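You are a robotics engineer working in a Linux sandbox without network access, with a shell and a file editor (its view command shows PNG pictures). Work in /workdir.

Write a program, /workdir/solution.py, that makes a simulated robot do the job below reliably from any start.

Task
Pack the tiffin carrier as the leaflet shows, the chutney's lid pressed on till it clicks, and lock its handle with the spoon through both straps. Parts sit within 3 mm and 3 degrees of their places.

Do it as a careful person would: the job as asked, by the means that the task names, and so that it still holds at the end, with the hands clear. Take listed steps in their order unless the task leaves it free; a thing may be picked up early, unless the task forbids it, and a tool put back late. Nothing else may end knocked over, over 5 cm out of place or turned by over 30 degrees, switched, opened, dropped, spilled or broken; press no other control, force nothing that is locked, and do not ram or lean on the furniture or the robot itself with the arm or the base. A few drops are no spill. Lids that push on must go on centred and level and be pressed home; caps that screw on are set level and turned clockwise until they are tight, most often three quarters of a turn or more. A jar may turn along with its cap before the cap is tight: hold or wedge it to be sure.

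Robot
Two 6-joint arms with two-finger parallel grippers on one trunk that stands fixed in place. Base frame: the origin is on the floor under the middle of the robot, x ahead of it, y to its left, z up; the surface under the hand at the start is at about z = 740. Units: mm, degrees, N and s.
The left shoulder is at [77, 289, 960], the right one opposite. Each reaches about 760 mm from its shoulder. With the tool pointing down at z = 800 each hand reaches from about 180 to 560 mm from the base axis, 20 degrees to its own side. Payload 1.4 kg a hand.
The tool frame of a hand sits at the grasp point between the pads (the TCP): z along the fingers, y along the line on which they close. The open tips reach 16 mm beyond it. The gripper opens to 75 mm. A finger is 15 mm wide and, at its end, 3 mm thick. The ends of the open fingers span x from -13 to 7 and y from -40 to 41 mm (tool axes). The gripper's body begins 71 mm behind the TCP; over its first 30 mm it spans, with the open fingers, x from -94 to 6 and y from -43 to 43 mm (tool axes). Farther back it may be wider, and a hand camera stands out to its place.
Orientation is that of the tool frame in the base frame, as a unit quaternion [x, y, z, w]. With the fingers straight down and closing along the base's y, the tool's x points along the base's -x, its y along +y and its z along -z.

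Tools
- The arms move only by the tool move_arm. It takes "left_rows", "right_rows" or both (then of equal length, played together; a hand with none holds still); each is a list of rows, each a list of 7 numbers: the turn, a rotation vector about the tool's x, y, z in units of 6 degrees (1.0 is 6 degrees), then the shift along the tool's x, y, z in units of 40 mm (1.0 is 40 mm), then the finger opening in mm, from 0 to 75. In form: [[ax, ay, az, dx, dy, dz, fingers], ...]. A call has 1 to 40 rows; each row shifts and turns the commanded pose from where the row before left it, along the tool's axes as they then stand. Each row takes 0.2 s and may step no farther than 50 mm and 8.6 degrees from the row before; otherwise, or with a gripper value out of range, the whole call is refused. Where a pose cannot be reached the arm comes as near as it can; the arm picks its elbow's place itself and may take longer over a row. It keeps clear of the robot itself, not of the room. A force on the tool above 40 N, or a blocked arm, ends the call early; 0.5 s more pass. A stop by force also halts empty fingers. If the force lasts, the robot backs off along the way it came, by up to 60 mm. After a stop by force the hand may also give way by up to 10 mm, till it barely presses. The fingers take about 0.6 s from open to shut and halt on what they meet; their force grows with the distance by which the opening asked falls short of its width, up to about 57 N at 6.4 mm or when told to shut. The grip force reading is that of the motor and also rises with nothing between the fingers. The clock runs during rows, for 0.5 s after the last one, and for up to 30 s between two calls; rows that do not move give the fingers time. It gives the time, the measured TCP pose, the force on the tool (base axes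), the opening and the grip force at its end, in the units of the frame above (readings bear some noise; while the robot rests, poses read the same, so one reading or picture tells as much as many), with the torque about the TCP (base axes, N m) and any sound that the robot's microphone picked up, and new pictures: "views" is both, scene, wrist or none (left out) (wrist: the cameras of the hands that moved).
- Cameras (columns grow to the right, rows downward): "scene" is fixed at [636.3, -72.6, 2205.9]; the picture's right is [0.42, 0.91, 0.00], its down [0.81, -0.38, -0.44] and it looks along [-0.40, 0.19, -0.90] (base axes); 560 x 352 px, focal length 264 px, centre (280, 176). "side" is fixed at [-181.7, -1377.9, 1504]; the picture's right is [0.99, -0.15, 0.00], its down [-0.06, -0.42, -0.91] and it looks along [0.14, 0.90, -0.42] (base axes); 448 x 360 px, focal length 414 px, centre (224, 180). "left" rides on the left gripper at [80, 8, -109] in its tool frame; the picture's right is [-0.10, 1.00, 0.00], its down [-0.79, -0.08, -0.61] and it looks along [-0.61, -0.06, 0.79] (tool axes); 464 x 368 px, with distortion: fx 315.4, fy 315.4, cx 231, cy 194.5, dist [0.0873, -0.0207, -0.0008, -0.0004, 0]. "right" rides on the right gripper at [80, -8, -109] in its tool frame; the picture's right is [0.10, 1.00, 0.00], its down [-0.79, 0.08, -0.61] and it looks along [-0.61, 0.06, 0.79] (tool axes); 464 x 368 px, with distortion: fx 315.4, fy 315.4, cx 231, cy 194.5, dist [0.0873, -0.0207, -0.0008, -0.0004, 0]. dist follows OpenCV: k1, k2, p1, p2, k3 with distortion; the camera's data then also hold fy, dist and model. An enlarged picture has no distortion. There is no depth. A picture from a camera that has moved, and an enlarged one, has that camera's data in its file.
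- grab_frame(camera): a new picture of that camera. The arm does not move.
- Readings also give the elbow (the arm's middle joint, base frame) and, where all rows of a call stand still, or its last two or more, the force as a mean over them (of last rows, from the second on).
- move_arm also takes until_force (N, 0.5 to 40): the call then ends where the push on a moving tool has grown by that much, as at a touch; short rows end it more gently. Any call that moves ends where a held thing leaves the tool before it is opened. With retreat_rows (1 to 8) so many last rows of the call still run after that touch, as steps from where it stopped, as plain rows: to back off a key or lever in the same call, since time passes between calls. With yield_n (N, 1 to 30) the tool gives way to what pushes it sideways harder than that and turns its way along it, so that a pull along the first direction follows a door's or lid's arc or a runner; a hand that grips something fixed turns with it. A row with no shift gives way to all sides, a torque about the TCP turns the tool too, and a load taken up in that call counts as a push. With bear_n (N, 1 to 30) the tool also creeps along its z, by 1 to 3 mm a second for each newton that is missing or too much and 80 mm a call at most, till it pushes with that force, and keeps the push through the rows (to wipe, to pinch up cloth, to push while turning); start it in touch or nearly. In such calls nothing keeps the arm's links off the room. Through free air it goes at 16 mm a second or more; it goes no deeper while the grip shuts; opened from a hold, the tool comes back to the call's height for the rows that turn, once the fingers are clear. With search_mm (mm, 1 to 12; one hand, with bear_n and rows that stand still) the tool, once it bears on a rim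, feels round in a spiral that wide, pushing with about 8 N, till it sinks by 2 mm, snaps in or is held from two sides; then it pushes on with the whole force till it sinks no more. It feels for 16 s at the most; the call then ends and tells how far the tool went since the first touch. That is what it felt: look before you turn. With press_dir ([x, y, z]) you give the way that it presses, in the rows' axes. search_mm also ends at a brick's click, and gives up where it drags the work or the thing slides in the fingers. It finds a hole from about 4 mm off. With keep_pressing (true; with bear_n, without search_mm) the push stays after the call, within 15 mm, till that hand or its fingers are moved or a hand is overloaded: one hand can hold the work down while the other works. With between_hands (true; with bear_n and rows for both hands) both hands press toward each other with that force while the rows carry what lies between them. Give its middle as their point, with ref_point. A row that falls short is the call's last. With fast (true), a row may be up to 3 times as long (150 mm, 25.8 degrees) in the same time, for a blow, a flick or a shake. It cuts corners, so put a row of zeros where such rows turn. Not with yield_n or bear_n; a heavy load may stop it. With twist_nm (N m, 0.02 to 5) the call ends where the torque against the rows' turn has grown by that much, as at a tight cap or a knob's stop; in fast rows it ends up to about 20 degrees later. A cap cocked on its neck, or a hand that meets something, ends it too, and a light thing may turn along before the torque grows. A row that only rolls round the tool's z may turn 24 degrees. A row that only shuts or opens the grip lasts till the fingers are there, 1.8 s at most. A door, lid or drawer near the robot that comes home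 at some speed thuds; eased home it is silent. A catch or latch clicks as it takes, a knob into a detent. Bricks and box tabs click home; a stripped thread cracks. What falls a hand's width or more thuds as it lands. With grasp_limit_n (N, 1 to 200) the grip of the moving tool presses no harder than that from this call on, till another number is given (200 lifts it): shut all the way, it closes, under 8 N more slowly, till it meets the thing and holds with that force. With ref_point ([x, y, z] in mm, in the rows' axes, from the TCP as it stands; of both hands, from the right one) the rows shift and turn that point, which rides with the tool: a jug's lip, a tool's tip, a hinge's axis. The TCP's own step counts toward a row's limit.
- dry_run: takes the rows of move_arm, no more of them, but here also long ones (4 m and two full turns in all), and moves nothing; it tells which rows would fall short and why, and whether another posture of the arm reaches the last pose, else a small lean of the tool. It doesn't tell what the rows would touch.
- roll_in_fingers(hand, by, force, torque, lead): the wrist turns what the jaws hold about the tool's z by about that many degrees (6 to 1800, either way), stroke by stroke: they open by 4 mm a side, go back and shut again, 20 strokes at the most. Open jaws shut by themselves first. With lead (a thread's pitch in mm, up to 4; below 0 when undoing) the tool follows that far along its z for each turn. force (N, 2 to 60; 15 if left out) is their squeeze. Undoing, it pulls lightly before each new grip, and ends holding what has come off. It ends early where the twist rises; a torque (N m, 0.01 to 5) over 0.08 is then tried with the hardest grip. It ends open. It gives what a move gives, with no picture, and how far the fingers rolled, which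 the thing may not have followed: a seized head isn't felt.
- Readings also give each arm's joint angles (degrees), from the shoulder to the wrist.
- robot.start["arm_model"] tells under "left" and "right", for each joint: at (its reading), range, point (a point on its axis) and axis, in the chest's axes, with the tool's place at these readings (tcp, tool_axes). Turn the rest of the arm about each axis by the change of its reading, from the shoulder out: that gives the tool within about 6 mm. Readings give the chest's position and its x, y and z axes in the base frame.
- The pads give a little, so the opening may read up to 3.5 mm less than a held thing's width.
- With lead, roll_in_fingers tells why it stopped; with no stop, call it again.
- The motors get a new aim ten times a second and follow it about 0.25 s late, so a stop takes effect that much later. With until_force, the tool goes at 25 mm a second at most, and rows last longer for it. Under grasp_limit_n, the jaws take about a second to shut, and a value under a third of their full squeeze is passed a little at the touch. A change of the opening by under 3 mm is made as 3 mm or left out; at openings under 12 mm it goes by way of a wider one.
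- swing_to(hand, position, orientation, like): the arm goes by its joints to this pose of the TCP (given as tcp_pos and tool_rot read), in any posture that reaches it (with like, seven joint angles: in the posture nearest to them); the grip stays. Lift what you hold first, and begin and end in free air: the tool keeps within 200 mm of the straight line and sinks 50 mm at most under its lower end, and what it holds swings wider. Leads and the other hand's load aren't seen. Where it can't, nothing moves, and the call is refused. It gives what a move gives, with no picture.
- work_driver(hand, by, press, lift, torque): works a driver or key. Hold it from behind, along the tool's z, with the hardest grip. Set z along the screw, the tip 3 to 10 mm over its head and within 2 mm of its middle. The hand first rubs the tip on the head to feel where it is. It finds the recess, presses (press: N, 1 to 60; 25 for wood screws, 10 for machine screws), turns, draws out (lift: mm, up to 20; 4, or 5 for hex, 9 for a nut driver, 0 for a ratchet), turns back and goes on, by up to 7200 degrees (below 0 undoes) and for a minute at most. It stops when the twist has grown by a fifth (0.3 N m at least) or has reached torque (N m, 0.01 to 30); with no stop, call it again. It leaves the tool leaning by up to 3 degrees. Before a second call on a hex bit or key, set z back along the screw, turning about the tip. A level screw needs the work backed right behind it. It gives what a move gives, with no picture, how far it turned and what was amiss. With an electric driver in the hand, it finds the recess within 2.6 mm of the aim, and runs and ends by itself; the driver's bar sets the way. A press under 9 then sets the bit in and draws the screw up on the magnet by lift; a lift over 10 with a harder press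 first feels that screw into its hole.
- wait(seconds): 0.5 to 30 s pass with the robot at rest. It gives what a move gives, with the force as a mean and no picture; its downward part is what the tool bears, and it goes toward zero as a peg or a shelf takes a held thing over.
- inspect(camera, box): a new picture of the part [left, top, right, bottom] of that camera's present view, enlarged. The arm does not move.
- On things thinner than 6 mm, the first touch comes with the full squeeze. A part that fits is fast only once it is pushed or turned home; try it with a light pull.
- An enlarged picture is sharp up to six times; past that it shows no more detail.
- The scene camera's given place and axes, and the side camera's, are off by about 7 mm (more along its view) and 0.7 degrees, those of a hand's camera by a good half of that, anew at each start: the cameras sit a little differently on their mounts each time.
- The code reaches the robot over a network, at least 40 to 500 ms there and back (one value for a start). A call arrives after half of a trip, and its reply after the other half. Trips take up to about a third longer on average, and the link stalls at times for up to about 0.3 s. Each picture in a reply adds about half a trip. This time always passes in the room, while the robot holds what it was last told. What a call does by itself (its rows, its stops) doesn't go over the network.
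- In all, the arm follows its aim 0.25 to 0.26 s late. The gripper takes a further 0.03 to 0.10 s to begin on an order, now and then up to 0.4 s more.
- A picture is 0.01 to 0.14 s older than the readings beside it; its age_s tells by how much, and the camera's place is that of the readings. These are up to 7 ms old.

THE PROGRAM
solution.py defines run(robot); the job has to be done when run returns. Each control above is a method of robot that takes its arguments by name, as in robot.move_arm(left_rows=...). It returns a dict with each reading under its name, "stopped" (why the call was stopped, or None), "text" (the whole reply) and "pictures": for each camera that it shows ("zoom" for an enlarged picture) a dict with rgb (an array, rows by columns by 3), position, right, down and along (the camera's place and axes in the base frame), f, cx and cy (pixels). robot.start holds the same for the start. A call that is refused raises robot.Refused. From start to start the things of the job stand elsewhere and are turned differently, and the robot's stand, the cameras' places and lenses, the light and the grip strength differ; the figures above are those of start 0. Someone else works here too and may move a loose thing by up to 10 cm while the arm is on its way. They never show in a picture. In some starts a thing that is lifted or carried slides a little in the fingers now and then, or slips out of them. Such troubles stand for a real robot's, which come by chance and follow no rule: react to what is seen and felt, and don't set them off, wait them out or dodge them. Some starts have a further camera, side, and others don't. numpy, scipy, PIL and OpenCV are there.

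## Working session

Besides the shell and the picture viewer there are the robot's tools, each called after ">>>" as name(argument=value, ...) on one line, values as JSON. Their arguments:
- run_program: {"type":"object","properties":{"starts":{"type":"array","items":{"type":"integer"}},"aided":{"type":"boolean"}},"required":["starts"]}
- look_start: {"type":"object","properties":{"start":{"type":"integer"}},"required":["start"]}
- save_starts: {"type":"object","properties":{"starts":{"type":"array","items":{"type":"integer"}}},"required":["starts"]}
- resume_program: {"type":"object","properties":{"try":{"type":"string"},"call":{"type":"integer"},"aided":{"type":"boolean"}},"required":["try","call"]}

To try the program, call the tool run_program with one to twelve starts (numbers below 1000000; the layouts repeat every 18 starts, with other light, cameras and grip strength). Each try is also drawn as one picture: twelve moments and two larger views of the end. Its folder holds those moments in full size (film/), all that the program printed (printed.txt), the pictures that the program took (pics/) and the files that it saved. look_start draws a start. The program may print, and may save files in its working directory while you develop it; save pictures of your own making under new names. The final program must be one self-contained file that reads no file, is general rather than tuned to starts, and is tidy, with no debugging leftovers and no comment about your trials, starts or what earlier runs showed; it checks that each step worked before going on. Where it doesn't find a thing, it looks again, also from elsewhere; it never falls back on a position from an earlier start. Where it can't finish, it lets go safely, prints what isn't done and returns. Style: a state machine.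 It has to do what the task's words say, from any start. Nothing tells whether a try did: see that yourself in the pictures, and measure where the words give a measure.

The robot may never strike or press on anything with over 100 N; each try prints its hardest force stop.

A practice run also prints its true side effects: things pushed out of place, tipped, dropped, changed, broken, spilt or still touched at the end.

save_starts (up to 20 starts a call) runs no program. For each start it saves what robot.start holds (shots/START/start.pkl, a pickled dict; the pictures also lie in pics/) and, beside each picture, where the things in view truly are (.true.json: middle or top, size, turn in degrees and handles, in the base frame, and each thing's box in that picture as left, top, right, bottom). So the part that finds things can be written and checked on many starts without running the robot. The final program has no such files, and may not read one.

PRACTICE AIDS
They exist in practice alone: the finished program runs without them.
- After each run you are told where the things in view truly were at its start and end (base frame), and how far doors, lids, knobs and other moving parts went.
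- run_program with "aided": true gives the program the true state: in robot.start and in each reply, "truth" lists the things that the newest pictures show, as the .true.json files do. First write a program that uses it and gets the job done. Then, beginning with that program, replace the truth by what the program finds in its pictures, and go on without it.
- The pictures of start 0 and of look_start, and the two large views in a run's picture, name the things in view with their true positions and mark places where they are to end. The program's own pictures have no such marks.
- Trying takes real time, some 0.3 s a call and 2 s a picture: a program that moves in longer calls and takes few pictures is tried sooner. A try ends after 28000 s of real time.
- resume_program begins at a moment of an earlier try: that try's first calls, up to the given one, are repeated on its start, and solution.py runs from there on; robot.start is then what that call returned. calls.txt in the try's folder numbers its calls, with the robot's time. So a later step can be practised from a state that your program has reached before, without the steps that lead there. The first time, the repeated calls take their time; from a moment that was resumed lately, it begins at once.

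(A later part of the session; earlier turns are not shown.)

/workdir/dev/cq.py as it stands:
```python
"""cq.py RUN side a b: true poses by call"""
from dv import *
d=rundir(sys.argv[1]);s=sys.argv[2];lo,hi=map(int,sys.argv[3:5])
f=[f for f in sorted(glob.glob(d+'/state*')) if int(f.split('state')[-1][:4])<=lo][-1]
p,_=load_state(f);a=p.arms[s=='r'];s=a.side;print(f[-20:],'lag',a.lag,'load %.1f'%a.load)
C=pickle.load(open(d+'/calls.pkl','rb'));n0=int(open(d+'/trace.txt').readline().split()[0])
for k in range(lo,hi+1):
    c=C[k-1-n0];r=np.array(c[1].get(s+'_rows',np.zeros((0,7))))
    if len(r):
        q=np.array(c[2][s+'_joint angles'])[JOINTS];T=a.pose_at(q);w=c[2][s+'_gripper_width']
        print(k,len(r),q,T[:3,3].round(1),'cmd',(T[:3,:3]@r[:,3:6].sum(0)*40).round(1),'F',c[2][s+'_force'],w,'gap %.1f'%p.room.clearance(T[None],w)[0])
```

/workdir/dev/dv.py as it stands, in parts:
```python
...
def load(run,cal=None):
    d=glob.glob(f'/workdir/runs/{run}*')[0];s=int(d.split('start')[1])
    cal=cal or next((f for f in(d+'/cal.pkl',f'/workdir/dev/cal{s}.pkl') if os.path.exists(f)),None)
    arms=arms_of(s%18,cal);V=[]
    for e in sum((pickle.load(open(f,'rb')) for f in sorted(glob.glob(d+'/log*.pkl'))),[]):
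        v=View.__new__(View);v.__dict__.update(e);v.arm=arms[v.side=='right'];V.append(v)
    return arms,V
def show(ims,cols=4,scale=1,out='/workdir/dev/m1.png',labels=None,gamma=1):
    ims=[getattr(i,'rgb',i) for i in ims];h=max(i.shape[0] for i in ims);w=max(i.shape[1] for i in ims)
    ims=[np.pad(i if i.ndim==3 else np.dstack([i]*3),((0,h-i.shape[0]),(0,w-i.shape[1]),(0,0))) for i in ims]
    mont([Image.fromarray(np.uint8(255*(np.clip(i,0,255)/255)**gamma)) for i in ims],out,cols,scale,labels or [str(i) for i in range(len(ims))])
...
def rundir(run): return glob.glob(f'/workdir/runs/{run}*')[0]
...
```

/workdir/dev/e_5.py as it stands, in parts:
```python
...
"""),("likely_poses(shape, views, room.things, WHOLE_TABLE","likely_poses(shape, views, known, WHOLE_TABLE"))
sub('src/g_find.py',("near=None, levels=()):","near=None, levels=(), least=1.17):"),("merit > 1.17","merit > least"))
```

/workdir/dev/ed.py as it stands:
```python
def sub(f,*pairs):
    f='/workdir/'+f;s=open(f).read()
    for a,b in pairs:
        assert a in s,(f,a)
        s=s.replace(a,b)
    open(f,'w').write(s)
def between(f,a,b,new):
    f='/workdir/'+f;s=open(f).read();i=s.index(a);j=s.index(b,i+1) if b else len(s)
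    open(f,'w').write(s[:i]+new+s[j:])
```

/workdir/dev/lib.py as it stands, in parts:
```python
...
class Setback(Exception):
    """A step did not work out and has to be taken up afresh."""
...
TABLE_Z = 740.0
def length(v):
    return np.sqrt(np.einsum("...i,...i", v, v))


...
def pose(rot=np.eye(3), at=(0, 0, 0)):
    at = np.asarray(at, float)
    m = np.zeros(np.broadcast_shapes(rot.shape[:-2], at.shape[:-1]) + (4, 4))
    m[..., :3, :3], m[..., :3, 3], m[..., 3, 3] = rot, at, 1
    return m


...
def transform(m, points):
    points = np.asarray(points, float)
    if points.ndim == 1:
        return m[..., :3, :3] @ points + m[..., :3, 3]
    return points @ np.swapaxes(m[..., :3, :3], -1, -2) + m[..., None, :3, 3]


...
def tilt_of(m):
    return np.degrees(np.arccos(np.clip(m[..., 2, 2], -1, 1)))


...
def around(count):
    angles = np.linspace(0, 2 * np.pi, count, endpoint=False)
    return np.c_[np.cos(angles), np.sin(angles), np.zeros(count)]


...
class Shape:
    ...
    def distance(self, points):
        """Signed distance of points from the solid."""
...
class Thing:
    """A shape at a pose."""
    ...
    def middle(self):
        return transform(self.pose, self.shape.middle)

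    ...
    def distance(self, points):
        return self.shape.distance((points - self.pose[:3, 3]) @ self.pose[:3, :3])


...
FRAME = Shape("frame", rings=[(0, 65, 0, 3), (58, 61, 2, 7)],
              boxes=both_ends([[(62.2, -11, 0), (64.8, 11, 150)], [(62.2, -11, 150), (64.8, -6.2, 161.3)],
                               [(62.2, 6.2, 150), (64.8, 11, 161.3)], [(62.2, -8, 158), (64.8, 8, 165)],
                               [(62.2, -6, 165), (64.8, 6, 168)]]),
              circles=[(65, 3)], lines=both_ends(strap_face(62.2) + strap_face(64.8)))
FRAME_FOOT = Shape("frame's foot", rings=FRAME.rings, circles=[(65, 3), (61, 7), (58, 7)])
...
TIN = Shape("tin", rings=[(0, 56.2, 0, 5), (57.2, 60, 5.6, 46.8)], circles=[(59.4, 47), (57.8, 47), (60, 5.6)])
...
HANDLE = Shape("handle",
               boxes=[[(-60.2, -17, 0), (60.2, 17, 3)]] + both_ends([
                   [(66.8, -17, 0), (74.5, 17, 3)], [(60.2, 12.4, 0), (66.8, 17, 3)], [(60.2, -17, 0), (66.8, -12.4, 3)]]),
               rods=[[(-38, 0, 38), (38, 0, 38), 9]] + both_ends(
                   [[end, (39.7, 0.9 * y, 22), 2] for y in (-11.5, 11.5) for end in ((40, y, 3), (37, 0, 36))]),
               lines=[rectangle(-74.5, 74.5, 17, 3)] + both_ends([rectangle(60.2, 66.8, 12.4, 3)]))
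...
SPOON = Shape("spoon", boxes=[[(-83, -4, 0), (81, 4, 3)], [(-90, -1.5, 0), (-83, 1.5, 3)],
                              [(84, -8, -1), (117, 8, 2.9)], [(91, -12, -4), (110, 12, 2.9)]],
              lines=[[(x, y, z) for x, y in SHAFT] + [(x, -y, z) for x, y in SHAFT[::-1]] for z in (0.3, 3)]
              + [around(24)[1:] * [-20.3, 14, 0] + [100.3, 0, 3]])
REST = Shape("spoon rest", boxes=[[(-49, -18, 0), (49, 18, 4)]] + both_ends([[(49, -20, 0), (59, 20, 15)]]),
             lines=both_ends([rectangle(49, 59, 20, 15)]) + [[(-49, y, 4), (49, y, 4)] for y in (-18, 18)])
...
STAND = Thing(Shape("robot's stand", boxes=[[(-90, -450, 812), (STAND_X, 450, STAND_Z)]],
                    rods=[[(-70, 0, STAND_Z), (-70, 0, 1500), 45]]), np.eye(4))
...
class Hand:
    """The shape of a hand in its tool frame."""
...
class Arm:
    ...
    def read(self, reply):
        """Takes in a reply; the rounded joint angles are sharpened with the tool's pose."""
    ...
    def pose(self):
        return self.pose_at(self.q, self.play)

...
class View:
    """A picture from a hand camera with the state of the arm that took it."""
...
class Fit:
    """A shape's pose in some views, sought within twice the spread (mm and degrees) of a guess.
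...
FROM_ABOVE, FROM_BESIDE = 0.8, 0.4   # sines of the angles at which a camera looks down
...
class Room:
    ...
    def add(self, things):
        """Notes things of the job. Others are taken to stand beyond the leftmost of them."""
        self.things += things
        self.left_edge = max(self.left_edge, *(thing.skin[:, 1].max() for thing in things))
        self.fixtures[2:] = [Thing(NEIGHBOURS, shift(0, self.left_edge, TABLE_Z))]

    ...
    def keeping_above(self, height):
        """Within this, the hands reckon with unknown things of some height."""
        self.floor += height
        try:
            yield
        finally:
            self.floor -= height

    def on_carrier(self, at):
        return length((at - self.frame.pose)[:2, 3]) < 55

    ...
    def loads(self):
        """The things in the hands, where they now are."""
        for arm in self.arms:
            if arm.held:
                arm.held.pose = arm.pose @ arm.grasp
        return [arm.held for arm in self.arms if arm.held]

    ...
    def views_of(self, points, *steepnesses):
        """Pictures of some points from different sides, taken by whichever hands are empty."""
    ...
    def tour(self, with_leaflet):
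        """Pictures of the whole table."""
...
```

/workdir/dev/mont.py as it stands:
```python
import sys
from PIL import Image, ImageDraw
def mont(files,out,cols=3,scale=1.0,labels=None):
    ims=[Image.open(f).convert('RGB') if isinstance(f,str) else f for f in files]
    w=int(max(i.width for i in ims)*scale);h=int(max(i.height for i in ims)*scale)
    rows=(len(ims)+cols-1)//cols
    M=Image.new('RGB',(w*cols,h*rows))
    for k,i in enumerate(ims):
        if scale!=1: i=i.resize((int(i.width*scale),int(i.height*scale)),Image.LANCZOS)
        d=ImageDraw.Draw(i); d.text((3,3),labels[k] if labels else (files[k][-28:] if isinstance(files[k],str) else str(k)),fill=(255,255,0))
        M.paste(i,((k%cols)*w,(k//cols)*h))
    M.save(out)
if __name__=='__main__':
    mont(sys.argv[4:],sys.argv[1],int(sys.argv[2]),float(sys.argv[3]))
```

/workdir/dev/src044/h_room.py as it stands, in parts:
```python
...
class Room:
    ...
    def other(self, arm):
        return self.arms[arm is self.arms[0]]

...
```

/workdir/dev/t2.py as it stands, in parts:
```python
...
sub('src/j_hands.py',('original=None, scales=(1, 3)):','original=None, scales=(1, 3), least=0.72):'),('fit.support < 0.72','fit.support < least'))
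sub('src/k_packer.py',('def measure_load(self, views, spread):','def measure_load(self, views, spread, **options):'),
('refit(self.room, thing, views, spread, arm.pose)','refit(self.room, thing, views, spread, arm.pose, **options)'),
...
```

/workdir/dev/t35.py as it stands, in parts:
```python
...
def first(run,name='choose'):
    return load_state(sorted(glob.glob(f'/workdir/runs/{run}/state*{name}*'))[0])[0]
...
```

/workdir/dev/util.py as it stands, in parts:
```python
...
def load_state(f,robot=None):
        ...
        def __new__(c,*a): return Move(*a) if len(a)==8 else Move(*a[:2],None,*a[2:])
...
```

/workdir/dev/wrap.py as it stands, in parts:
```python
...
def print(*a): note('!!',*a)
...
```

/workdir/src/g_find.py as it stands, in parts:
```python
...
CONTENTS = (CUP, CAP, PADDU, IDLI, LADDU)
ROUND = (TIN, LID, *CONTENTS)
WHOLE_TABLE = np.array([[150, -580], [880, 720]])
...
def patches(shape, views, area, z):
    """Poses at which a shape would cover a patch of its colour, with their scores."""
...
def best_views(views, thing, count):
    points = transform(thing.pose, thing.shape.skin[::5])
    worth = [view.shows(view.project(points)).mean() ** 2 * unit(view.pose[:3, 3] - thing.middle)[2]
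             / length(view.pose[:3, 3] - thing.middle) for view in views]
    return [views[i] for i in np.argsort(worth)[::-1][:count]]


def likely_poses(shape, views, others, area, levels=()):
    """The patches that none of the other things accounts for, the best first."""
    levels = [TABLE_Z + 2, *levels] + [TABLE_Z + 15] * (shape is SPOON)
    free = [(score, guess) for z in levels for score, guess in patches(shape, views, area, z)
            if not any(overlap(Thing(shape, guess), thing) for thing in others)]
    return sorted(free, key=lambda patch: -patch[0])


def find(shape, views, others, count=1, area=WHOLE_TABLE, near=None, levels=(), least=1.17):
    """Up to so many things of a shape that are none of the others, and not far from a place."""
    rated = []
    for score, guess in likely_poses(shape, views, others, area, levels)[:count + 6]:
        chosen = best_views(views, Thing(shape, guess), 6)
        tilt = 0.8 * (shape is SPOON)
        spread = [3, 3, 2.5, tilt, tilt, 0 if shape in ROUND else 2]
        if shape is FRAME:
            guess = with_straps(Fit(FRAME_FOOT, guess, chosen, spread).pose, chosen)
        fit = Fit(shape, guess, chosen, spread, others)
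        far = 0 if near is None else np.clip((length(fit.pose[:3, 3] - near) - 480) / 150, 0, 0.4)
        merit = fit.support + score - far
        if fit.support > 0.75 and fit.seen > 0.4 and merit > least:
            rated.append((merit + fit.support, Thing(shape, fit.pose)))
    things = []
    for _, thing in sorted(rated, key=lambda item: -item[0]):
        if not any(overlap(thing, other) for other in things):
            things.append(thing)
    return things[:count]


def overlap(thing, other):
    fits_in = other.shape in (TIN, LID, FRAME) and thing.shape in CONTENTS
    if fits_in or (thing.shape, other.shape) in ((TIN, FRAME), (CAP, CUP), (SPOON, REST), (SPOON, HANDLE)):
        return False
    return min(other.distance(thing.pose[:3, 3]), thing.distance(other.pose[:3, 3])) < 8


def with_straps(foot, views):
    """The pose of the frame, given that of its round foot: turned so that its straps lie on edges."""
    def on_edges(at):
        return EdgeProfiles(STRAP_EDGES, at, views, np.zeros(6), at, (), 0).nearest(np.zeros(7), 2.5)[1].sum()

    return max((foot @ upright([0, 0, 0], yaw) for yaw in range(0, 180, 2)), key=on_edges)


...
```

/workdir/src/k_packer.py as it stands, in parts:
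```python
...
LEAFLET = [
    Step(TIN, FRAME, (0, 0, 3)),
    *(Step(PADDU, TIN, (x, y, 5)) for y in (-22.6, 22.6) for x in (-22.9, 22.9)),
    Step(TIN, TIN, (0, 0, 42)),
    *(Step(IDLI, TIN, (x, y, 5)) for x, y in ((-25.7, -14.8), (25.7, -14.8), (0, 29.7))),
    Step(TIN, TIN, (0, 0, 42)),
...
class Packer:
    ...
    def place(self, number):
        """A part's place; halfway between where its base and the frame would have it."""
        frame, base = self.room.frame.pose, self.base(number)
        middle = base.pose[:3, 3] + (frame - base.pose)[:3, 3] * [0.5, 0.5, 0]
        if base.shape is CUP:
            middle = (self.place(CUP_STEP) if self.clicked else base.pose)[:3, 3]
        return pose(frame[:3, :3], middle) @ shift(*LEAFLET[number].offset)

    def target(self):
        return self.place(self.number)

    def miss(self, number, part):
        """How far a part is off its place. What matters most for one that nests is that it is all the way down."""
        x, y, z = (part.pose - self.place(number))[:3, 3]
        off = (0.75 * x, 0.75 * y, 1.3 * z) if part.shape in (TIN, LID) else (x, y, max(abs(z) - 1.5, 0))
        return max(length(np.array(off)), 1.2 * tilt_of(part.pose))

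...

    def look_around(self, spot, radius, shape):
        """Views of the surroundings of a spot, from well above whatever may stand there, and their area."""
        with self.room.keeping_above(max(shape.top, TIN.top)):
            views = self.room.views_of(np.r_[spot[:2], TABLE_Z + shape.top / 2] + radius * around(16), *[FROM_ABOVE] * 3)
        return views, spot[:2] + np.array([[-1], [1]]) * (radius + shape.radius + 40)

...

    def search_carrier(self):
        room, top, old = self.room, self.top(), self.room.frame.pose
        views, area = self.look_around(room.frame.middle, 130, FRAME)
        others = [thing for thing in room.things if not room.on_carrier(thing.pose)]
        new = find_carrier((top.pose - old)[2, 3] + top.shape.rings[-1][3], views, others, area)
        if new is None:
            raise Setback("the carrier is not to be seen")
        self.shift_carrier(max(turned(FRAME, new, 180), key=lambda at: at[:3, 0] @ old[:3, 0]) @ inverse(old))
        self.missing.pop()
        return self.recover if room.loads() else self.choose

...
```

```bash
cd /workdir/dev; export OMP_NUM_THREADS=1; ls ../runs/054_start85/pics | head -5; ls ../runs/054_start85/pics | wc -l; cat > t48.py <<'E'
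from dv import *
d=rundir('054_start85')
L=sum((pickle.load(open(f,'rb')) for f in sorted(glob.glob(d+'/log*.pkl'))[:3]),[])
show([e['rgb'] for e in L[:30]],6,0.55)
E
python3 t48.py; awk '$1>=876 && $1<=880' ../runs/051_start85/trace.txt | cut -c1-200; python3 cq.py 051_start85 l 876 880
```

```text
1001_right.json
1001_right.png
1004_right.json
1004_right.png
1006_right.json
510
876 settle l [272 46.7 798.7] [-0.6 -0.3 -0.1 0.1 0.1 -0.] F [1.4 -1.3 -1.9]
877 settle l [270.6 49.1 824.] [1 0.8 -0.7 0.2 0.1 0.1] F [-0.1 -0.4 -1.7]
878 F169 chutney lid [181] [274.1 46.5 802.5] d [1 -1 -0.3 -0.7 -0.7 0.] sup 0.98 seen 0.55 [0.1 0.1 0.3 0.2 0.2 0.]
878 -- sight 209 424
879 !! move_arm stopped in row 15 (left hand): the held thing left the tool; the commanded pose is now the measured one ['stopped in row 15 (left hand): the held thing left the tool; the commanded pos
879 !! Setback: the left arm was stopped: stopped in row 15 (left hand): the held thing left the tool; the commanded pose is now the measured one
879 -- recover 210 424
880 fingers l (38.0, 12) 39.4 0.0
880 -- sight 210 424
/state0860_fetch.pkl lag [0.26 0.29 0.2  0.3  0.42 0.41] load -0.0
876 8 [ 52.3  22.2 119.5  22.6  86.9  -4.7] [272.2  46.9 798.8] cmd [-0.7  0.2 25.4] F [1.4, -1.3, -1.9] 47.9 gap 12.0
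877 8 [ 51.9  18.6 117.8  28.   86.8  -5. ] [272.2  50.  823.5] cmd [ 2.5  1.6 25.9] F [-0.1, -0.4, -1.7] 47.9 gap 12.0
879 23 [30.5 16.2 86.7 50.7 89.3  7.5] [412.1  94.2 970.9] cmd [139.3 103.2  69.6] F [0.4, -0.3, 0.9] 39.4 gap 12.0
880 5 [30.5 16.2 86.7 50.7 89.3  7.5] [412.1  94.2 970.9] cmd [ 0.7 -0.5  1.1] F [-1.7, 2.2, -1.9] 39.4 gap 12.0
```

View /workdir/dev/m1.png

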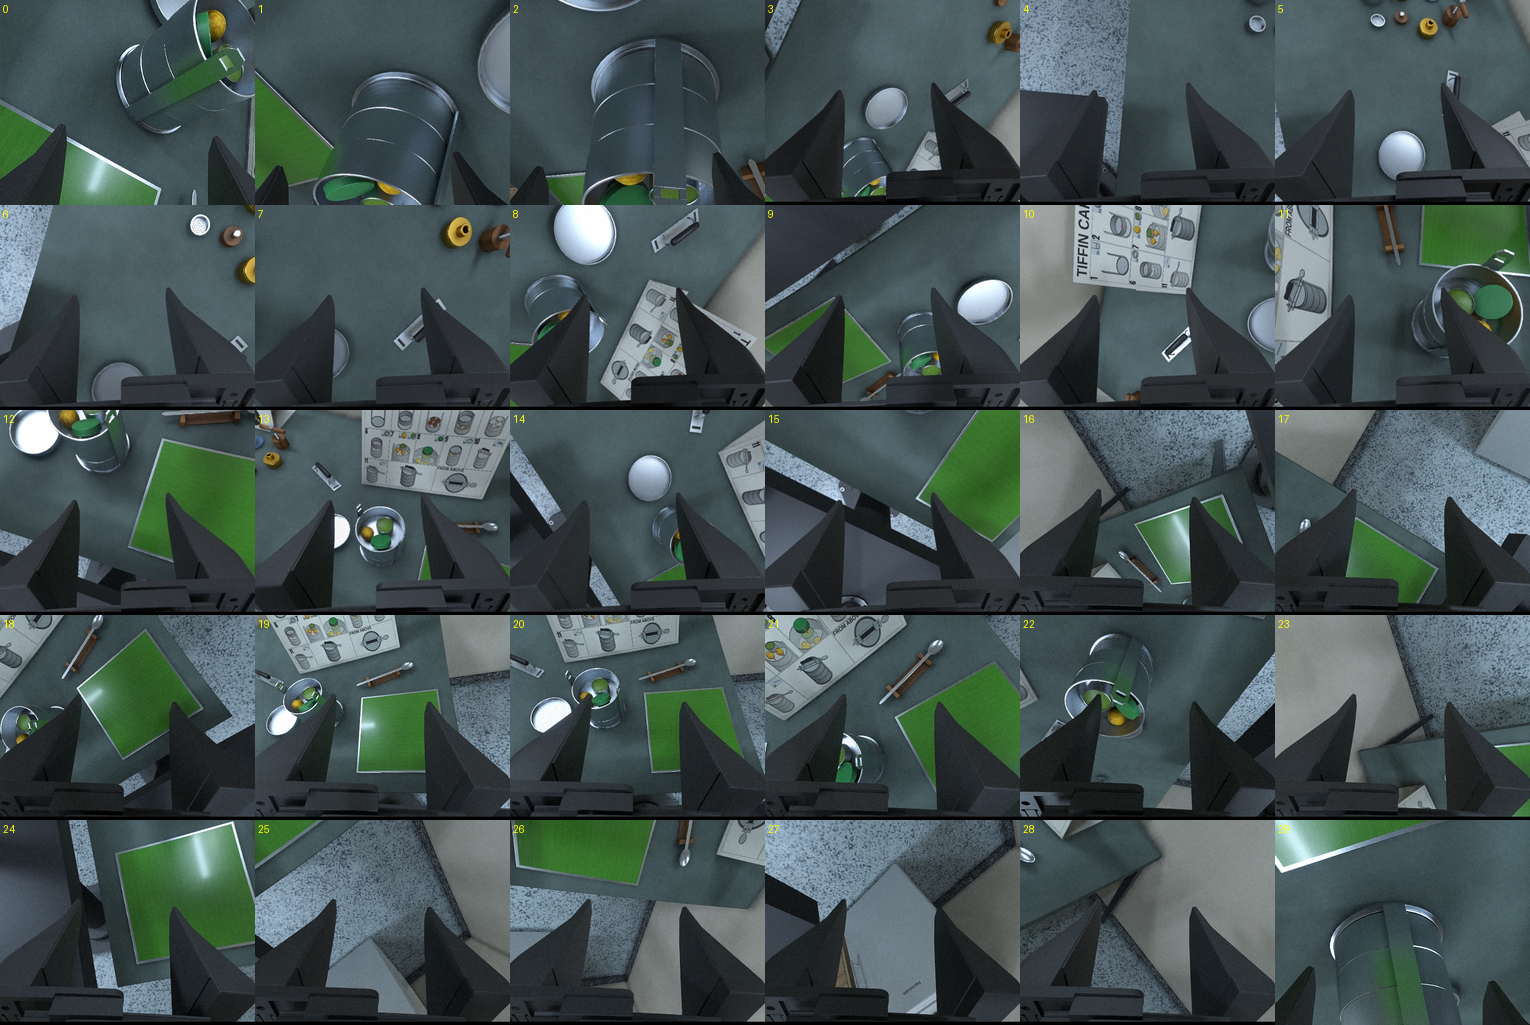

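```bash
cd /workdir; cat src/e_fit.py; grep -c "the held" runs/05[01]*/trace.txt | tr '\n' ' '; cat dev/slips.py; cd dev; python3 slips.py 2>&1 | tail -40 | cut -c1-150
```

```text
def past_hand(view, margin):
    """Mask of the pixels that the camera's own hand does not cover."""
    mask = np.ones(view.rgb.shape[:2], np.uint8)
    solids = [finger[i:i + 2] for finger in finger_corners(view.width) for i in range(len(FINGER) - 1)]
    for corners in solids + [grid([-94, 9], [-64, 64], [-63, -90])]:
        pixels = view.project(transform(view.hand, corners.reshape(-1, 3)))
        cv2.fillConvexPoly(mask, cv2.convexHull(np.int32(pixels)), 0)
    return cv2.erode(mask, np.ones((2 * margin + 1,) * 2, np.uint8)) > 0


# ----------------------------------------------------------------------------------------------
# Fitting outlines to pictures
# ----------------------------------------------------------------------------------------------

class EdgeProfiles:
    """Edge strength across each visible point of a thing's outline, in some views.

    The unknowns are the thing's shift and turn in some axes and its size, in units of their spread."""

    def __init__(self, shape, at, views, spread, axes, others, reach):
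        rows, self.outline = [], []
        for view in views:
            eye = view.pose[:3, 3]
            points, tangents = shape.outline(transform(inverse(at), eye))
            points, tangents = transform(at, points), tangents @ at[:3, :3].T
            pixels = view.project(points)
            seen = view.shows(pixels, 4)
            seen[seen] = in_sight([Thing(shape, at), *others, *view.screening], points[seen], eye)
            self.outline.append(len(points))
            points, tangents, pixels = points[seen], tangents[seen], pixels[seen]
            ways = unit(view.project(points + 0.1 * tangents) - pixels)
            normals = ways[:, ::-1] * [1, -1]
            by_shift = np.stack([np.sum((view.project(points + 0.1 * e) - pixels) * normals, 1) * 10
                                 for e in np.eye(3)], 1)
            by_turn = np.radians(np.cross(points - axes[:3, 3], by_shift))
            motion = np.c_[by_shift @ axes[:3, :3], by_turn @ axes[:3, :3]] * spread
            growth = np.sum((points - transform(at, shape.middle)) * by_shift, 1) * (0.005 if shape.soft else 0.001)
            rows.append((view, pixels, ways, normals, np.c_[motion, growth]))
        self.motion = np.vstack([row[-1] for row in rows])
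        self.half = int(np.clip(reach * length(self.motion).max(initial=0), 0, 110)) + 8
        across, beside = np.arange(-self.half - 1, self.half + 2), np.arange(-3, 4, 1.5)
        strengths = []
        for view, pixels, ways, normals, _ in rows:
            spots = pixels[:, None] + normals[:, None] * across[:, None]
            colours = np.mean([sample(view.smooth, spots + s * ways[:, None]) for s in beside], axis=0)
            usable = view.shows(spots)
            strengths.append(length(colours[:, 2:] - colours[:, :-2]) * usable[:, 1:-1] / view.grain)
        slope = np.vstack(strengths)
        before, after = np.roll(slope, 1, 1), np.roll(slope, -1, 1)
        self.peaks = np.where((slope > before) & (slope >= after), slope**2 / (slope**2 + 25), 0)
        self.peaks *= (slope > 2.2) * (0.6 + 0.4 * slope / (slope + 15))
        bend = np.minimum(before + after - 2 * slope, -1e-6)
        self.offsets = across[1:-1] + np.clip((before - after) / (2 * bend), -0.5, 0.5)

    def search(self, rng):
        """The unknowns that bring most points near edges, by narrowing down random guesses."""
        guesses, blur = rng.uniform(-2, 2, (2500, 7)), np.inf
        starts = np.arange(len(self.peaks)) * self.peaks.shape[1] + self.half
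        for _ in range(9):
            moves = guesses @ self.motion.T
            blur = np.clip(0.16 * np.median(moves.std(0)), 0.8, blur)
            field = ndimage.gaussian_filter1d(ndimage.maximum_filter1d(self.peaks, 2 * int(blur) + 1), blur)
            scores = field.ravel()[starts + np.clip(np.rint(moves), -self.half, self.half).astype(int)].mean(1)
            best = guesses[np.argsort(-scores * (1 - 0.004 * np.sum(guesses**2, 1)))[:40]]
            parents, first, second = best[rng.integers(0, 40, (3, 700))]
            guesses = np.r_[best, parents + 0.45 * (first - second)]
        return best[0]

    def nearest(self, values, tolerance):
        """For each point its miss of the best edge close by, and that edge's worth."""
        misses = self.offsets - (self.motion @ values)[:, None]
        worth = self.peaks * np.exp(-0.5 * (misses / tolerance) ** 2)
        index = np.arange(len(worth)), worth.argmax(1)
        return misses[index], worth[index]

    def refine(self, values, prior, tolerances):
        for tolerance in tolerances:
            misses, worth = self.nearest(values, tolerance)
            weighted = self.motion.T * worth * min(1, 60 / len(worth))
            self.normal = weighted @ self.motion + np.eye(7)
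            values = values + np.linalg.solve(self.normal, weighted @ misses + prior - values)
        return values


class Fit:
    """A shape's pose in some views, sought within twice the spread (mm and degrees) of a guess.

    support is the share of its visible outline that lies on edges, and doubt is the pose's spread."""

    def __init__(self, shape, guess, views, spread, others=(), axes=None):
        spread = np.maximum(spread, 1e-3)
        axes = pose(at=transform(guess, shape.middle)) if axes is None else axes
        self.pose, self.support, self.doubt, self.seen = guess, 0.0, spread, 0.0
        total, rng = np.zeros(7), np.random.default_rng(0)
        for reach in (3, 0, 0):
            edges = EdgeProfiles(shape, self.pose, views, spread, axes, others, reach)
            self.seen = len(edges.peaks) / np.mean(edges.outline)
            if len(edges.peaks) < 12:
                self.support = 0.0
                return
            values = edges.refine(edges.search(rng) if reach else np.zeros(7), -total, (2, 2, 1.5, 1.5, 1.2, 1.2))
            total[:6] += values[:6]
            twist = values[:6] * spread
            self.pose = axes @ nudged(np.eye(4), twist) @ inverse(axes) @ self.pose
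            axes = axes @ shift(*twist[:3])
            self.support = np.mean(edges.nearest(values, 1.2)[1] > 0.12)
            self.doubt = spread * np.sqrt(np.diag(np.linalg.inv(edges.normal)))[:6]


runs/050_start0/trace.txt:124 runs/050_start1/trace.txt:25 runs/050_start2/trace.txt:34 runs/050_start4/trace.txt:74 runs/050_start5/trace.txt:60 runs/050_start9/trace.txt:29 runs/051_start71/trace.txt:0 runs/051_start75/trace.txt:0 runs/051_start76/trace.txt:4 runs/051_start78/trace.txt:2 runs/051_start79/trace.txt:0 runs/051_start81/trace.txt:0 runs/051_start82/trace.txt:0 runs/051_start83/trace.txt:2 runs/051_start84/trace.txt:2 runs/051_start85/trace.txt:4 runs/051_start86/trace.txt:0 runs/051_start88/trace.txt:0 import pickle,glob,re,sys
for d in sorted(glob.glob('/workdir/runs/0[345]*')):
    try: C=pickle.load(open(d+'/calls.pkl','rb'));T=open(d+'/trace.txt').read().split('\n')
    except Exception: continue
    if not T[0].startswith('0 ') or d.split('/')[-1][:3] in('048','049','050','052'): continue
    for i,(n,k,o) in enumerate(C):
        if o.get('stopped') and 'left the tool' in o['stopped'] and 'grasp_limit_n' not in k:
            s='left' if 'left_rows' in k else 'right'
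            j=max(j for j in range(i) if 'grasp_limit_n' in C[j][1] and s+'_rows' in C[j][1])
            st=[l for l in T if l and int(l.split()[0])<=i and (' -- ' in l or 'MOVE' in l or 'NUDGE' in l)]
            mv=[l for l in st if '==' in l]
            print(d[14:],i+1,'dt %.0f'%(o['time']-C[j][2]['time']),mv and mv[-1].split()[4],st and st[-1].split()[2],[round(x) for x in o[s+'_tcp_pos']],o[s+'_gripper_width'])
039_start1 397 dt 52 paddu lower [429, 84, 788] 31.0
039_start2 870 dt 2 idli MOVE [441, -48, 847] 36.5
039_start6 555 dt 51 paddu lower [467, 79, 811] 31.0
041_start21 271 dt 1 paddu MOVE [374, -204, 764] 32.1
044_start26 352 dt 8 paddu sight [317, -117, 863] 34.4
044_start26 508 dt 12 paddu bring [462, 72, 961] 34.4
044_start27 309 dt 18 paddu lower [329, -108, 767] 34.4
044_start30 492 dt 2 paddu NUDGE [475, -8, 772] 34.4
044_start34 1412 dt 86 spoon bring [339, -56, 1019] 75.2
045_start46 169 dt 17 paddu bring [406, 118, 839] 30.6
045_start47 121 dt 4 tin MOVE [392, 235, 825] 0.0
045_start47 393 dt 2 paddu MOVE [322, -237, 781] 30.2
045_start50 350 dt 18 paddu bring [436, 30, 944] 30.4
046_start37 465 dt 9 idli sight [328, -156, 856] 41.6
046_start37 1080 dt 4 spoon MOVE [556, -251, 804] 18.0
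047_start57 685 dt 5 idli MOVE [498, -203, 784] 35.3
047_start58 438 dt 7 paddu MOVE [486, -255, 828] 33.7
047_start58 1539 dt 4 handle MOVE [652, 263, 841] 7.1
047_start61 319 dt 9 paddu sight [458, 39, 977] 33.7
051_start76 543 dt 2 idli NUDGE [458, 29, 831] 28.8
051_start76 545 dt 2 idli recover [457, 30, 843] 12.4
051_start78 993 dt 4 lid MOVE [352, 238, 800] 0.0
051_start83 352 dt 4 paddu MOVE [498, -353, 788] 12.8
051_start84 144 dt 78 tin lower [433, 14, 853] 0.0
051_start85 114 dt 4 tin MOVE [390, 407, 824] 0.0
051_start85 879 dt 12 chutney sight [412, 83, 983] 39.4
```

```bash
cd /workdir; cat > /tmp/e3.py <<'E'
import sys; sys.path.insert(0,'dev')
from ed import *
f='src/g_find.py'
between(f,'def likely_poses(','def with_straps(','''def likely_poses(shape, views, others, area, levels=()):
    """The patches on the table, or at some levels, that none of the other things accounts for; the best first."""
    levels = levels or [TABLE_Z + 2] + [TABLE_Z + 15] * (shape is SPOON)
    free = [(score, guess) for z in levels for score, guess in patches(shape, views, area, z)
            if not any(overlap(Thing(shape, guess), thing) for thing in others)]
    return sorted(free, key=lambda patch: -patch[0])


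def find(shape, views, others, count=1, area=WHOLE_TABLE, near=None, levels=(), lost=False):
    """Up to so many things of a shape that are none of the others, and not far from a place. A lost one may lie askew."""
    rated = []
    for score, guess in likely_poses(shape, views, others, area, levels)[:count + 6]:
        chosen = best_views(views, Thing(shape, guess), 6)
        tilt = 0.8 * (shape is SPOON)
        spread = np.array([3, 3, 2.5, tilt, tilt, 0 if shape in ROUND else 2])
        if shape is FRAME:
            guess = with_straps(Fit(FRAME_FOOT, guess, chosen, spread).pose, chosen)
        fit = Fit(shape, guess, chosen, spread, others)
        if lost and fit.support < 0.85:
            askew = Fit(shape, guess, chosen, spread + np.array([0, 0, 0, 300, 300, 0]) / shape.radius, others)
            fit = askew if askew.support > max(0.8, fit.support + 0.1) else fit
        far = 0 if near is None else np.clip((length(fit.pose[:3, 3] - near) - 480) / 150, 0, 0.4)
        merit = fit.support + score - far
        if fit.support > 0.75 and fit.seen > 0.4 and merit > (1.05 if lost else 1.17):
            rated.append((merit + fit.support, Thing(shape, fit.pose)))
    things = []
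    for _, thing in sorted(rated, key=lambda item: -item[0]):
        if not any(overlap(thing, other) for other in things):
            things.append(thing)
    return things[:count]


def overlap(thing, other):
    """Whether a thing cannot be where it seems to be, for another one is there."""
    if thing.shape in CONTENTS and other.shape in (FRAME, *ROUND):
        return other.shape in CONTENTS and length(thing.middle - other.middle) < (20 if thing.shape is other.shape else 9)
    if (thing.shape, other.shape) in ((TIN, FRAME), (SPOON, REST), (SPOON, HANDLE)):
        return False
    return min(other.distance(thing.pose[:3, 3]), thing.distance(other.pose[:3, 3])) < 8


''')
f='src/k_packer.py'
between(f,'    def look_around(','    def search_carrier(','''    def look_around(self, spot, level, radius, shape):
        """Views of the surroundings of a spot, from well above whatever may stand there, and their area."""
        with self.room.keeping_above(max(shape.top, TIN.top)):
            views = self.room.views_of(np.r_[spot[:2], level + shape.top / 2] + radius * around(16), *[FROM_ABOVE] * 3)
        return views, spot[:2] + np.array([[-1], [1]]) * (radius + shape.radius + 40)

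    def search(self):
        """Looks for a thing around where it last was and in the carrier, then all over the table, then at what resembles it."""
        room, (shape, last) = self.room, self.missing[-1]
        if shape is FRAME:
            return self.search_carrier
        known, top = [room.fixtures[1], *room.things], self.top()

        def near(spot):
            views, area = self.look_around(spot, TABLE_Z, 110, shape)
            return find(shape, views, known, 1, area, None if shape is TIN else room.frame.middle, lost=True)

        def in_carrier():
            level = top.pose[2, 3] + 5 if shape in CONTENTS else self.target()[2, 3]
            views, area = self.look_around(top.middle, level, 55, shape)
            found = find(shape, views, known, 1, area, levels=[level + rise for rise in (0, 10, 20, 30)], lost=True)
            return [thing for thing in found if room.on_carrier(thing.pose)]

        found = last is not None and (near(last) or in_carrier())
        if not found:
            with room.keeping_above(TIN.top):
                views = room.tour(with_leaflet=False)
            for _, guess in likely_poses(shape, views, known, WHOLE_TABLE)[:5]:
                found = found or near(transform(guess, shape.middle))
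        if not found:
            raise Setback("the %s is not to be seen" % shape.name)
        room.add(found)
        self.missing.pop()
        if shape is LEAFLET[self.number].shape and self.miss(self.number, found[0]) < 6:
            self.unchecked = found[0]
        unmoved = last is not None and length(found[0].pose[:3, 3] - last) < 8 and not room.on_carrier(found[0].pose)
        return self.recover if room.loads() else self.review if unmoved and self.setbacks[self.number] else self.choose

''')
sub(f,("self.look_around(room.frame.middle, 130, FRAME)","self.look_around(room.frame.middle, TABLE_Z, 130, FRAME)"))
E
python3 /tmp/e3.py; python3 dev/build.py -; cd dev; cat > t49.py <<'E'
from dv import *
import re
# can things in the carrier be found by find() in the check views?
def views_of_run(r,p,ns):
    d=rundir(r);out=[]
    for n in ns:
        k=0
        for f in sorted(glob.glob(d+'/log*.pkl'))[max(0,n//10-1):n//10+1]:
            for e in pickle.load(open(f,'rb')):
                if e['n']==n:
                    v=View.__new__(View);v.__dict__.update(e);v.arm=p.arms[v.side=='right'];v.screening=[STAND]+[Thing(Hand(w),h) for w,h in e['scr']];out.append(v)
    return out
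if __name__=='__main__':
  for r in sys.argv[1:]:
    tr=open(rundir(r)+'/trace.txt').read().split('\n');done=set()
    for i,l in enumerate(tr):
        if '== PLACED' in l:
            p,_=load_state(rundir(r)+'/state%04d_choose.pkl'%int(l.split()[0]))
            if p.number in done: continue
            done.add(p.number);t=p.packed.pop(p.number);p.room.things.remove(t);top=p.top();shape=t.shape
            V=views_of_run(r,p,eval(re.search(r'\[[\d, ]+\]',tr[i-1]).group()))
            level = top.pose[2, 3] + 5 if shape in CONTENTS else p.target()[2, 3]
            area=top.middle[:2] + np.array([[-1], [1]]) * (55 + shape.radius + 40);lv=[level+k for k in(0,10,20,30)]
            t0=time.time();lp=likely_poses(shape,V,p.room.things,area,lv)
            f=find(shape,V,p.room.things,1,area,levels=lv,lost=True)
            g=find(shape,V,p.room.things+[t],1,area,levels=lv,lost=True)
            print(r[-2:],p.number,shape.name,['%.2f@%.0f'%(s,length((g-t.pose)[:3,3])) for s,g in lp[:4]],f and ((f[0].middle-t.middle).round(1),round(tilt_of(f[0].pose))),'PHANTOM %s'%(g[0].middle-t.middle) if g else '','%.0fs'%(time.time()-t0),flush=True)
E
export OMP_NUM_THREADS=1 OPENBLAS_NUM_THREADS=1; (python3 t49.py 051_start75 051_start76 > o1.txt &  python3 t49.py 051_start79 051_start82 > o2.txt; wait); cat o1.txt o2.txt | tr -d "'" | sed 's/array//' | cut -c1-130
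```

```text
75 0 tin [0.34@2, 0.29@12, 0.28@22, 0.27@33] (([-0.2,  0.1,  0.2]), 0)  1s
75 1 paddu [0.39@3, 0.37@10, 0.31@48, 0.29@22] (([0., 0., 0.]), 0)  1s
75 4 paddu [0.31@66, 0.25@53, 0.25@6, 0.24@12] (([ 0.1, -0.1, -0.1]), 0)  2s
75 3 paddu [0.49@2, 0.47@10, 0.38@21, 0.33@45] (([-0.,  0., -0.]), 0)  3s
75 5 tin [0.23@1, 0.20@34, 0.20@22, 0.19@11] (([-0.1,  0.2, -0. ]), 0) PHANTOM [-0.01  0.4   0.55] 1s
75 7 idli [0.40@15, 0.37@22, 0.36@5, 0.27@31] (([0., 0., 0.]), 0)  1s
75 6 idli [0.34@4, 0.32@11, 0.30@21, 0.28@32] (([ 0.1,  0.6, -1.3]), 0)  1s
75 8 idli [0.46@2, 0.40@11, 0.31@21, 0.28@55] (([ 0. ,  0. , -0.1]), 0)  2s
75 9 tin [0.29@1, 0.28@81, 0.27@100, 0.26@70] (([-0.3, -0.4, -0.5]), 0)  4s
75 10 chutney cup [0.51@1, 0.46@12, 0.25@26, 0.22@47] (([ 0., -0., -0.]), 0)  2s
75 12 laddu [0.40@10, 0.38@4, 0.35@20, 0.21@31] (([ 0., -0.,  0.]), 0)  1s
75 11 laddu [0.42@11, 0.37@5, 0.35@21, 0.33@52] (([0., 0., 0.]), 0)  2s
75 13 chutney lid [0.78@2, 0.65@11, 0.62@25] (([ 0., -0.,  0.]), 0)  1s
75 14 lid [0.36@10, 0.29@24, 0.26@49, 0.16@34] (([ 0.3,  0.2, -0.4]), 0)  2s
75 15 handle [0.31@9, 0.28@3, 0.28@46, 0.26@58] (([ 0. , -0. ,  0.1]), 0)  8s
75 16 spoon [0.42@96, 0.40@106, 0.40@86, 0.40@118] []  5s
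76 0 tin [0.16@2, 0.13@10, 0.13@22, 0.12@38] (([-0.3, -0.4, -0.1]), 0)  1s
76 2 paddu [0.40@2, 0.38@11, 0.35@22, 0.30@31] (([ 0., -0., -0.]), 0)  1s
76 1 paddu [0.39@2, 0.39@10, 0.30@21, 0.29@49] (([ 0., -0., -0.]), 0)  2s
76 4 paddu [0.51@2, 0.48@11, 0.38@21, 0.34@69] (([ 0. , -0. , -0.1]), 0)  2s
76 3 paddu [0.37@4, 0.36@47, 0.34@10, 0.27@67] (([-0.1,  0. ,  0.1]), 0)  2s
76 5 tin [0.27@141, 0.27@130, 0.25@153, 0.21@125] (([-0.4, -0.2, -0.5]), 0)  3s
76 6 idli [0.34@7, 0.34@11, 0.30@21, 0.29@32] (([0. , 0. , 0.1]), 0)  2s
76 8 idli [0.46@2, 0.44@12, 0.32@24, 0.31@53] (([ 0. , -0. , -0.1]), 0)  2s
76 9 tin [0.26@2, 0.19@11, 0.17@21, 0.17@122] (([ 0.,  0., -0.]), 0)  4s
76 10 chutney cup [0.56@1, 0.52@12, 0.36@25, 0.31@42] (([-0.1,  0.1, -0.1]), 0)  2s
76 12 laddu [0.31@12, 0.28@3, 0.25@22, 0.17@34] (([-0., -0.,  0.]), 0)  1s
76 11 laddu [0.38@10, 0.33@5, 0.31@21, 0.29@54] (([ 0.,  0., -0.]), 0)  2s
76 13 chutney lid [0.76@3, 0.61@22, 0.61@13] (([ 0.1,  0.1, -0.1]), 0)  1s
76 14 lid [0.38@11, 0.32@21, 0.26@31, 0.21@122] (([-0.1, -0. ,  0.2]), 1)  3s
76 15 handle [0.34@21, 0.34@31, 0.32@9, 0.31@4] (([ 0. , -0. ,  0.3]), 0)  7s
76 16 spoon [0.28@142, 0.27@102, 0.26@121, 0.26@113] []  5s
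79 0 tin [0.40@150, 0.39@147, 0.39@144, 0.37@149] []  4s
79 2 paddu [0.44@1, 0.42@11, 0.37@21, 0.30@32] (([-0., -0., -0.]), 0)  1s
79 4 paddu [0.37@11, 0.35@3, 0.30@52, 0.27@20] (([ 0., -0.,  0.]), 0)  2s
79 1 paddu [0.49@2, 0.47@11, 0.32@21, 0.28@51] (([ 0.,  0., -0.]), 0)  2s
79 3 paddu [0.31@2, 0.31@10, 0.23@22, 0.22@46] (([-0. ,  0.1, -0. ]), 0)  2s
79 5 tin [0.42@137, 0.42@112, 0.41@137, 0.41@133] []  4s
79 8 idli [0.43@15, 0.43@23, 0.41@9, 0.39@36] (([ 0., -0., -0.]), 0)  2s
79 6 idli [0.46@1, 0.43@11, 0.32@47, 0.30@22] (([-0., -0.,  0.]), 0)  2s
79 9 tin [0.34@94, 0.33@84, 0.31@81, 0.31@77] []  4s
79 10 chutney cup [0.39@1, 0.37@11, 0.30@23, 0.28@39] (([-0.,  0.,  0.]), 0)  1s
79 12 laddu [0.41@11, 0.39@3, 0.34@21, 0.26@34] (([ 0., -0., -0.]), 0)  1s
79 11 laddu [0.50@11, 0.45@3, 0.37@21, 0.34@50] (([-0.,  0.,  0.]), 0)  2s
79 13 chutney lid [0.40@1, 0.29@12, 0.27@25] (([0., 0., 0.]), 0)  1s
79 14 lid [0.35@32, 0.32@116, 0.31@44, 0.29@108] []  3s
79 15 handle [0.39@9, 0.38@4, 0.29@35, 0.26@21] (([-0.1,  0.1,  0.1]), 0)  6s
79 16 spoon [0.24@92, 0.24@190, 0.23@177, 0.23@104] (([-0.4, -2.8,  2.1]), 1)  6s
82 0 tin [0.39@2, 0.32@11, 0.27@22, 0.24@42] (([-0.2,  0.4, -0.4]), 0)  2s
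82 1 paddu [0.42@2, 0.42@11, 0.34@20, 0.24@122] (([ 0., -0.,  0.]), 0)  1s
82 2 paddu [0.59@107, 0.49@97, 0.42@2, 0.40@10] (([-0. ,  0. ,  0.1]), 0)  2s
82 3 paddu [0.48@1, 0.46@10, 0.38@20, 0.32@30] (([-0., -0.,  0.]), 0)  2s
82 4 paddu [0.54@1, 0.50@10, 0.39@21, 0.31@55] (([ 0.,  0., -0.]), 0)  2s
82 5 tin [0.34@2, 0.30@12, 0.27@35, 0.27@25] (([-0.4, -0.1, -0.4]), 0)  3s
82 6 idli [0.42@13, 0.42@22, 0.39@2, 0.34@31] (([-0. , -0.1,  0.3]), 0) PHANTOM [86.37 17.75 -7.21] 2s
82 7 idli [0.43@3, 0.41@11, 0.41@21, 0.39@31] (([ 0.,  0., -0.]), 0)  2s
82 8 idli [0.47@3, 0.41@11, 0.37@55, 0.33@53] (([0., 0., 0.]), 0)  3s
82 9 tin [0.31@1, 0.28@11, 0.27@21, 0.26@33] (([-0.1, -1.4,  0.5]), 0)  3s
82 10 chutney cup [0.61@2, 0.49@12, 0.33@40, 0.33@24] (([ 0.,  0., -0.]), 0)  2s
82 11 laddu [0.41@11, 0.40@2, 0.35@21, 0.19@31] (([ 0.,  0., -0.]), 0)  1s
82 12 laddu [0.41@12, 0.39@2, 0.37@21, 0.35@51] (([0., 0., 0.]), 0)  2s
82 13 chutney lid [0.80@3, 0.64@11, 0.59@21] (([-0., -0.,  0.]), 0)  1s
82 14 lid [0.36@17, 0.33@47, 0.33@31] []  2s
82 15 handle [0.42@80, 0.41@79, 0.38@10, 0.37@2] (([-0. ,  0. ,  0.2]), 0)  8s
82 16 spoon [0.44@178, 0.43@190, 0.43@179, 0.41@167] []  5s
```

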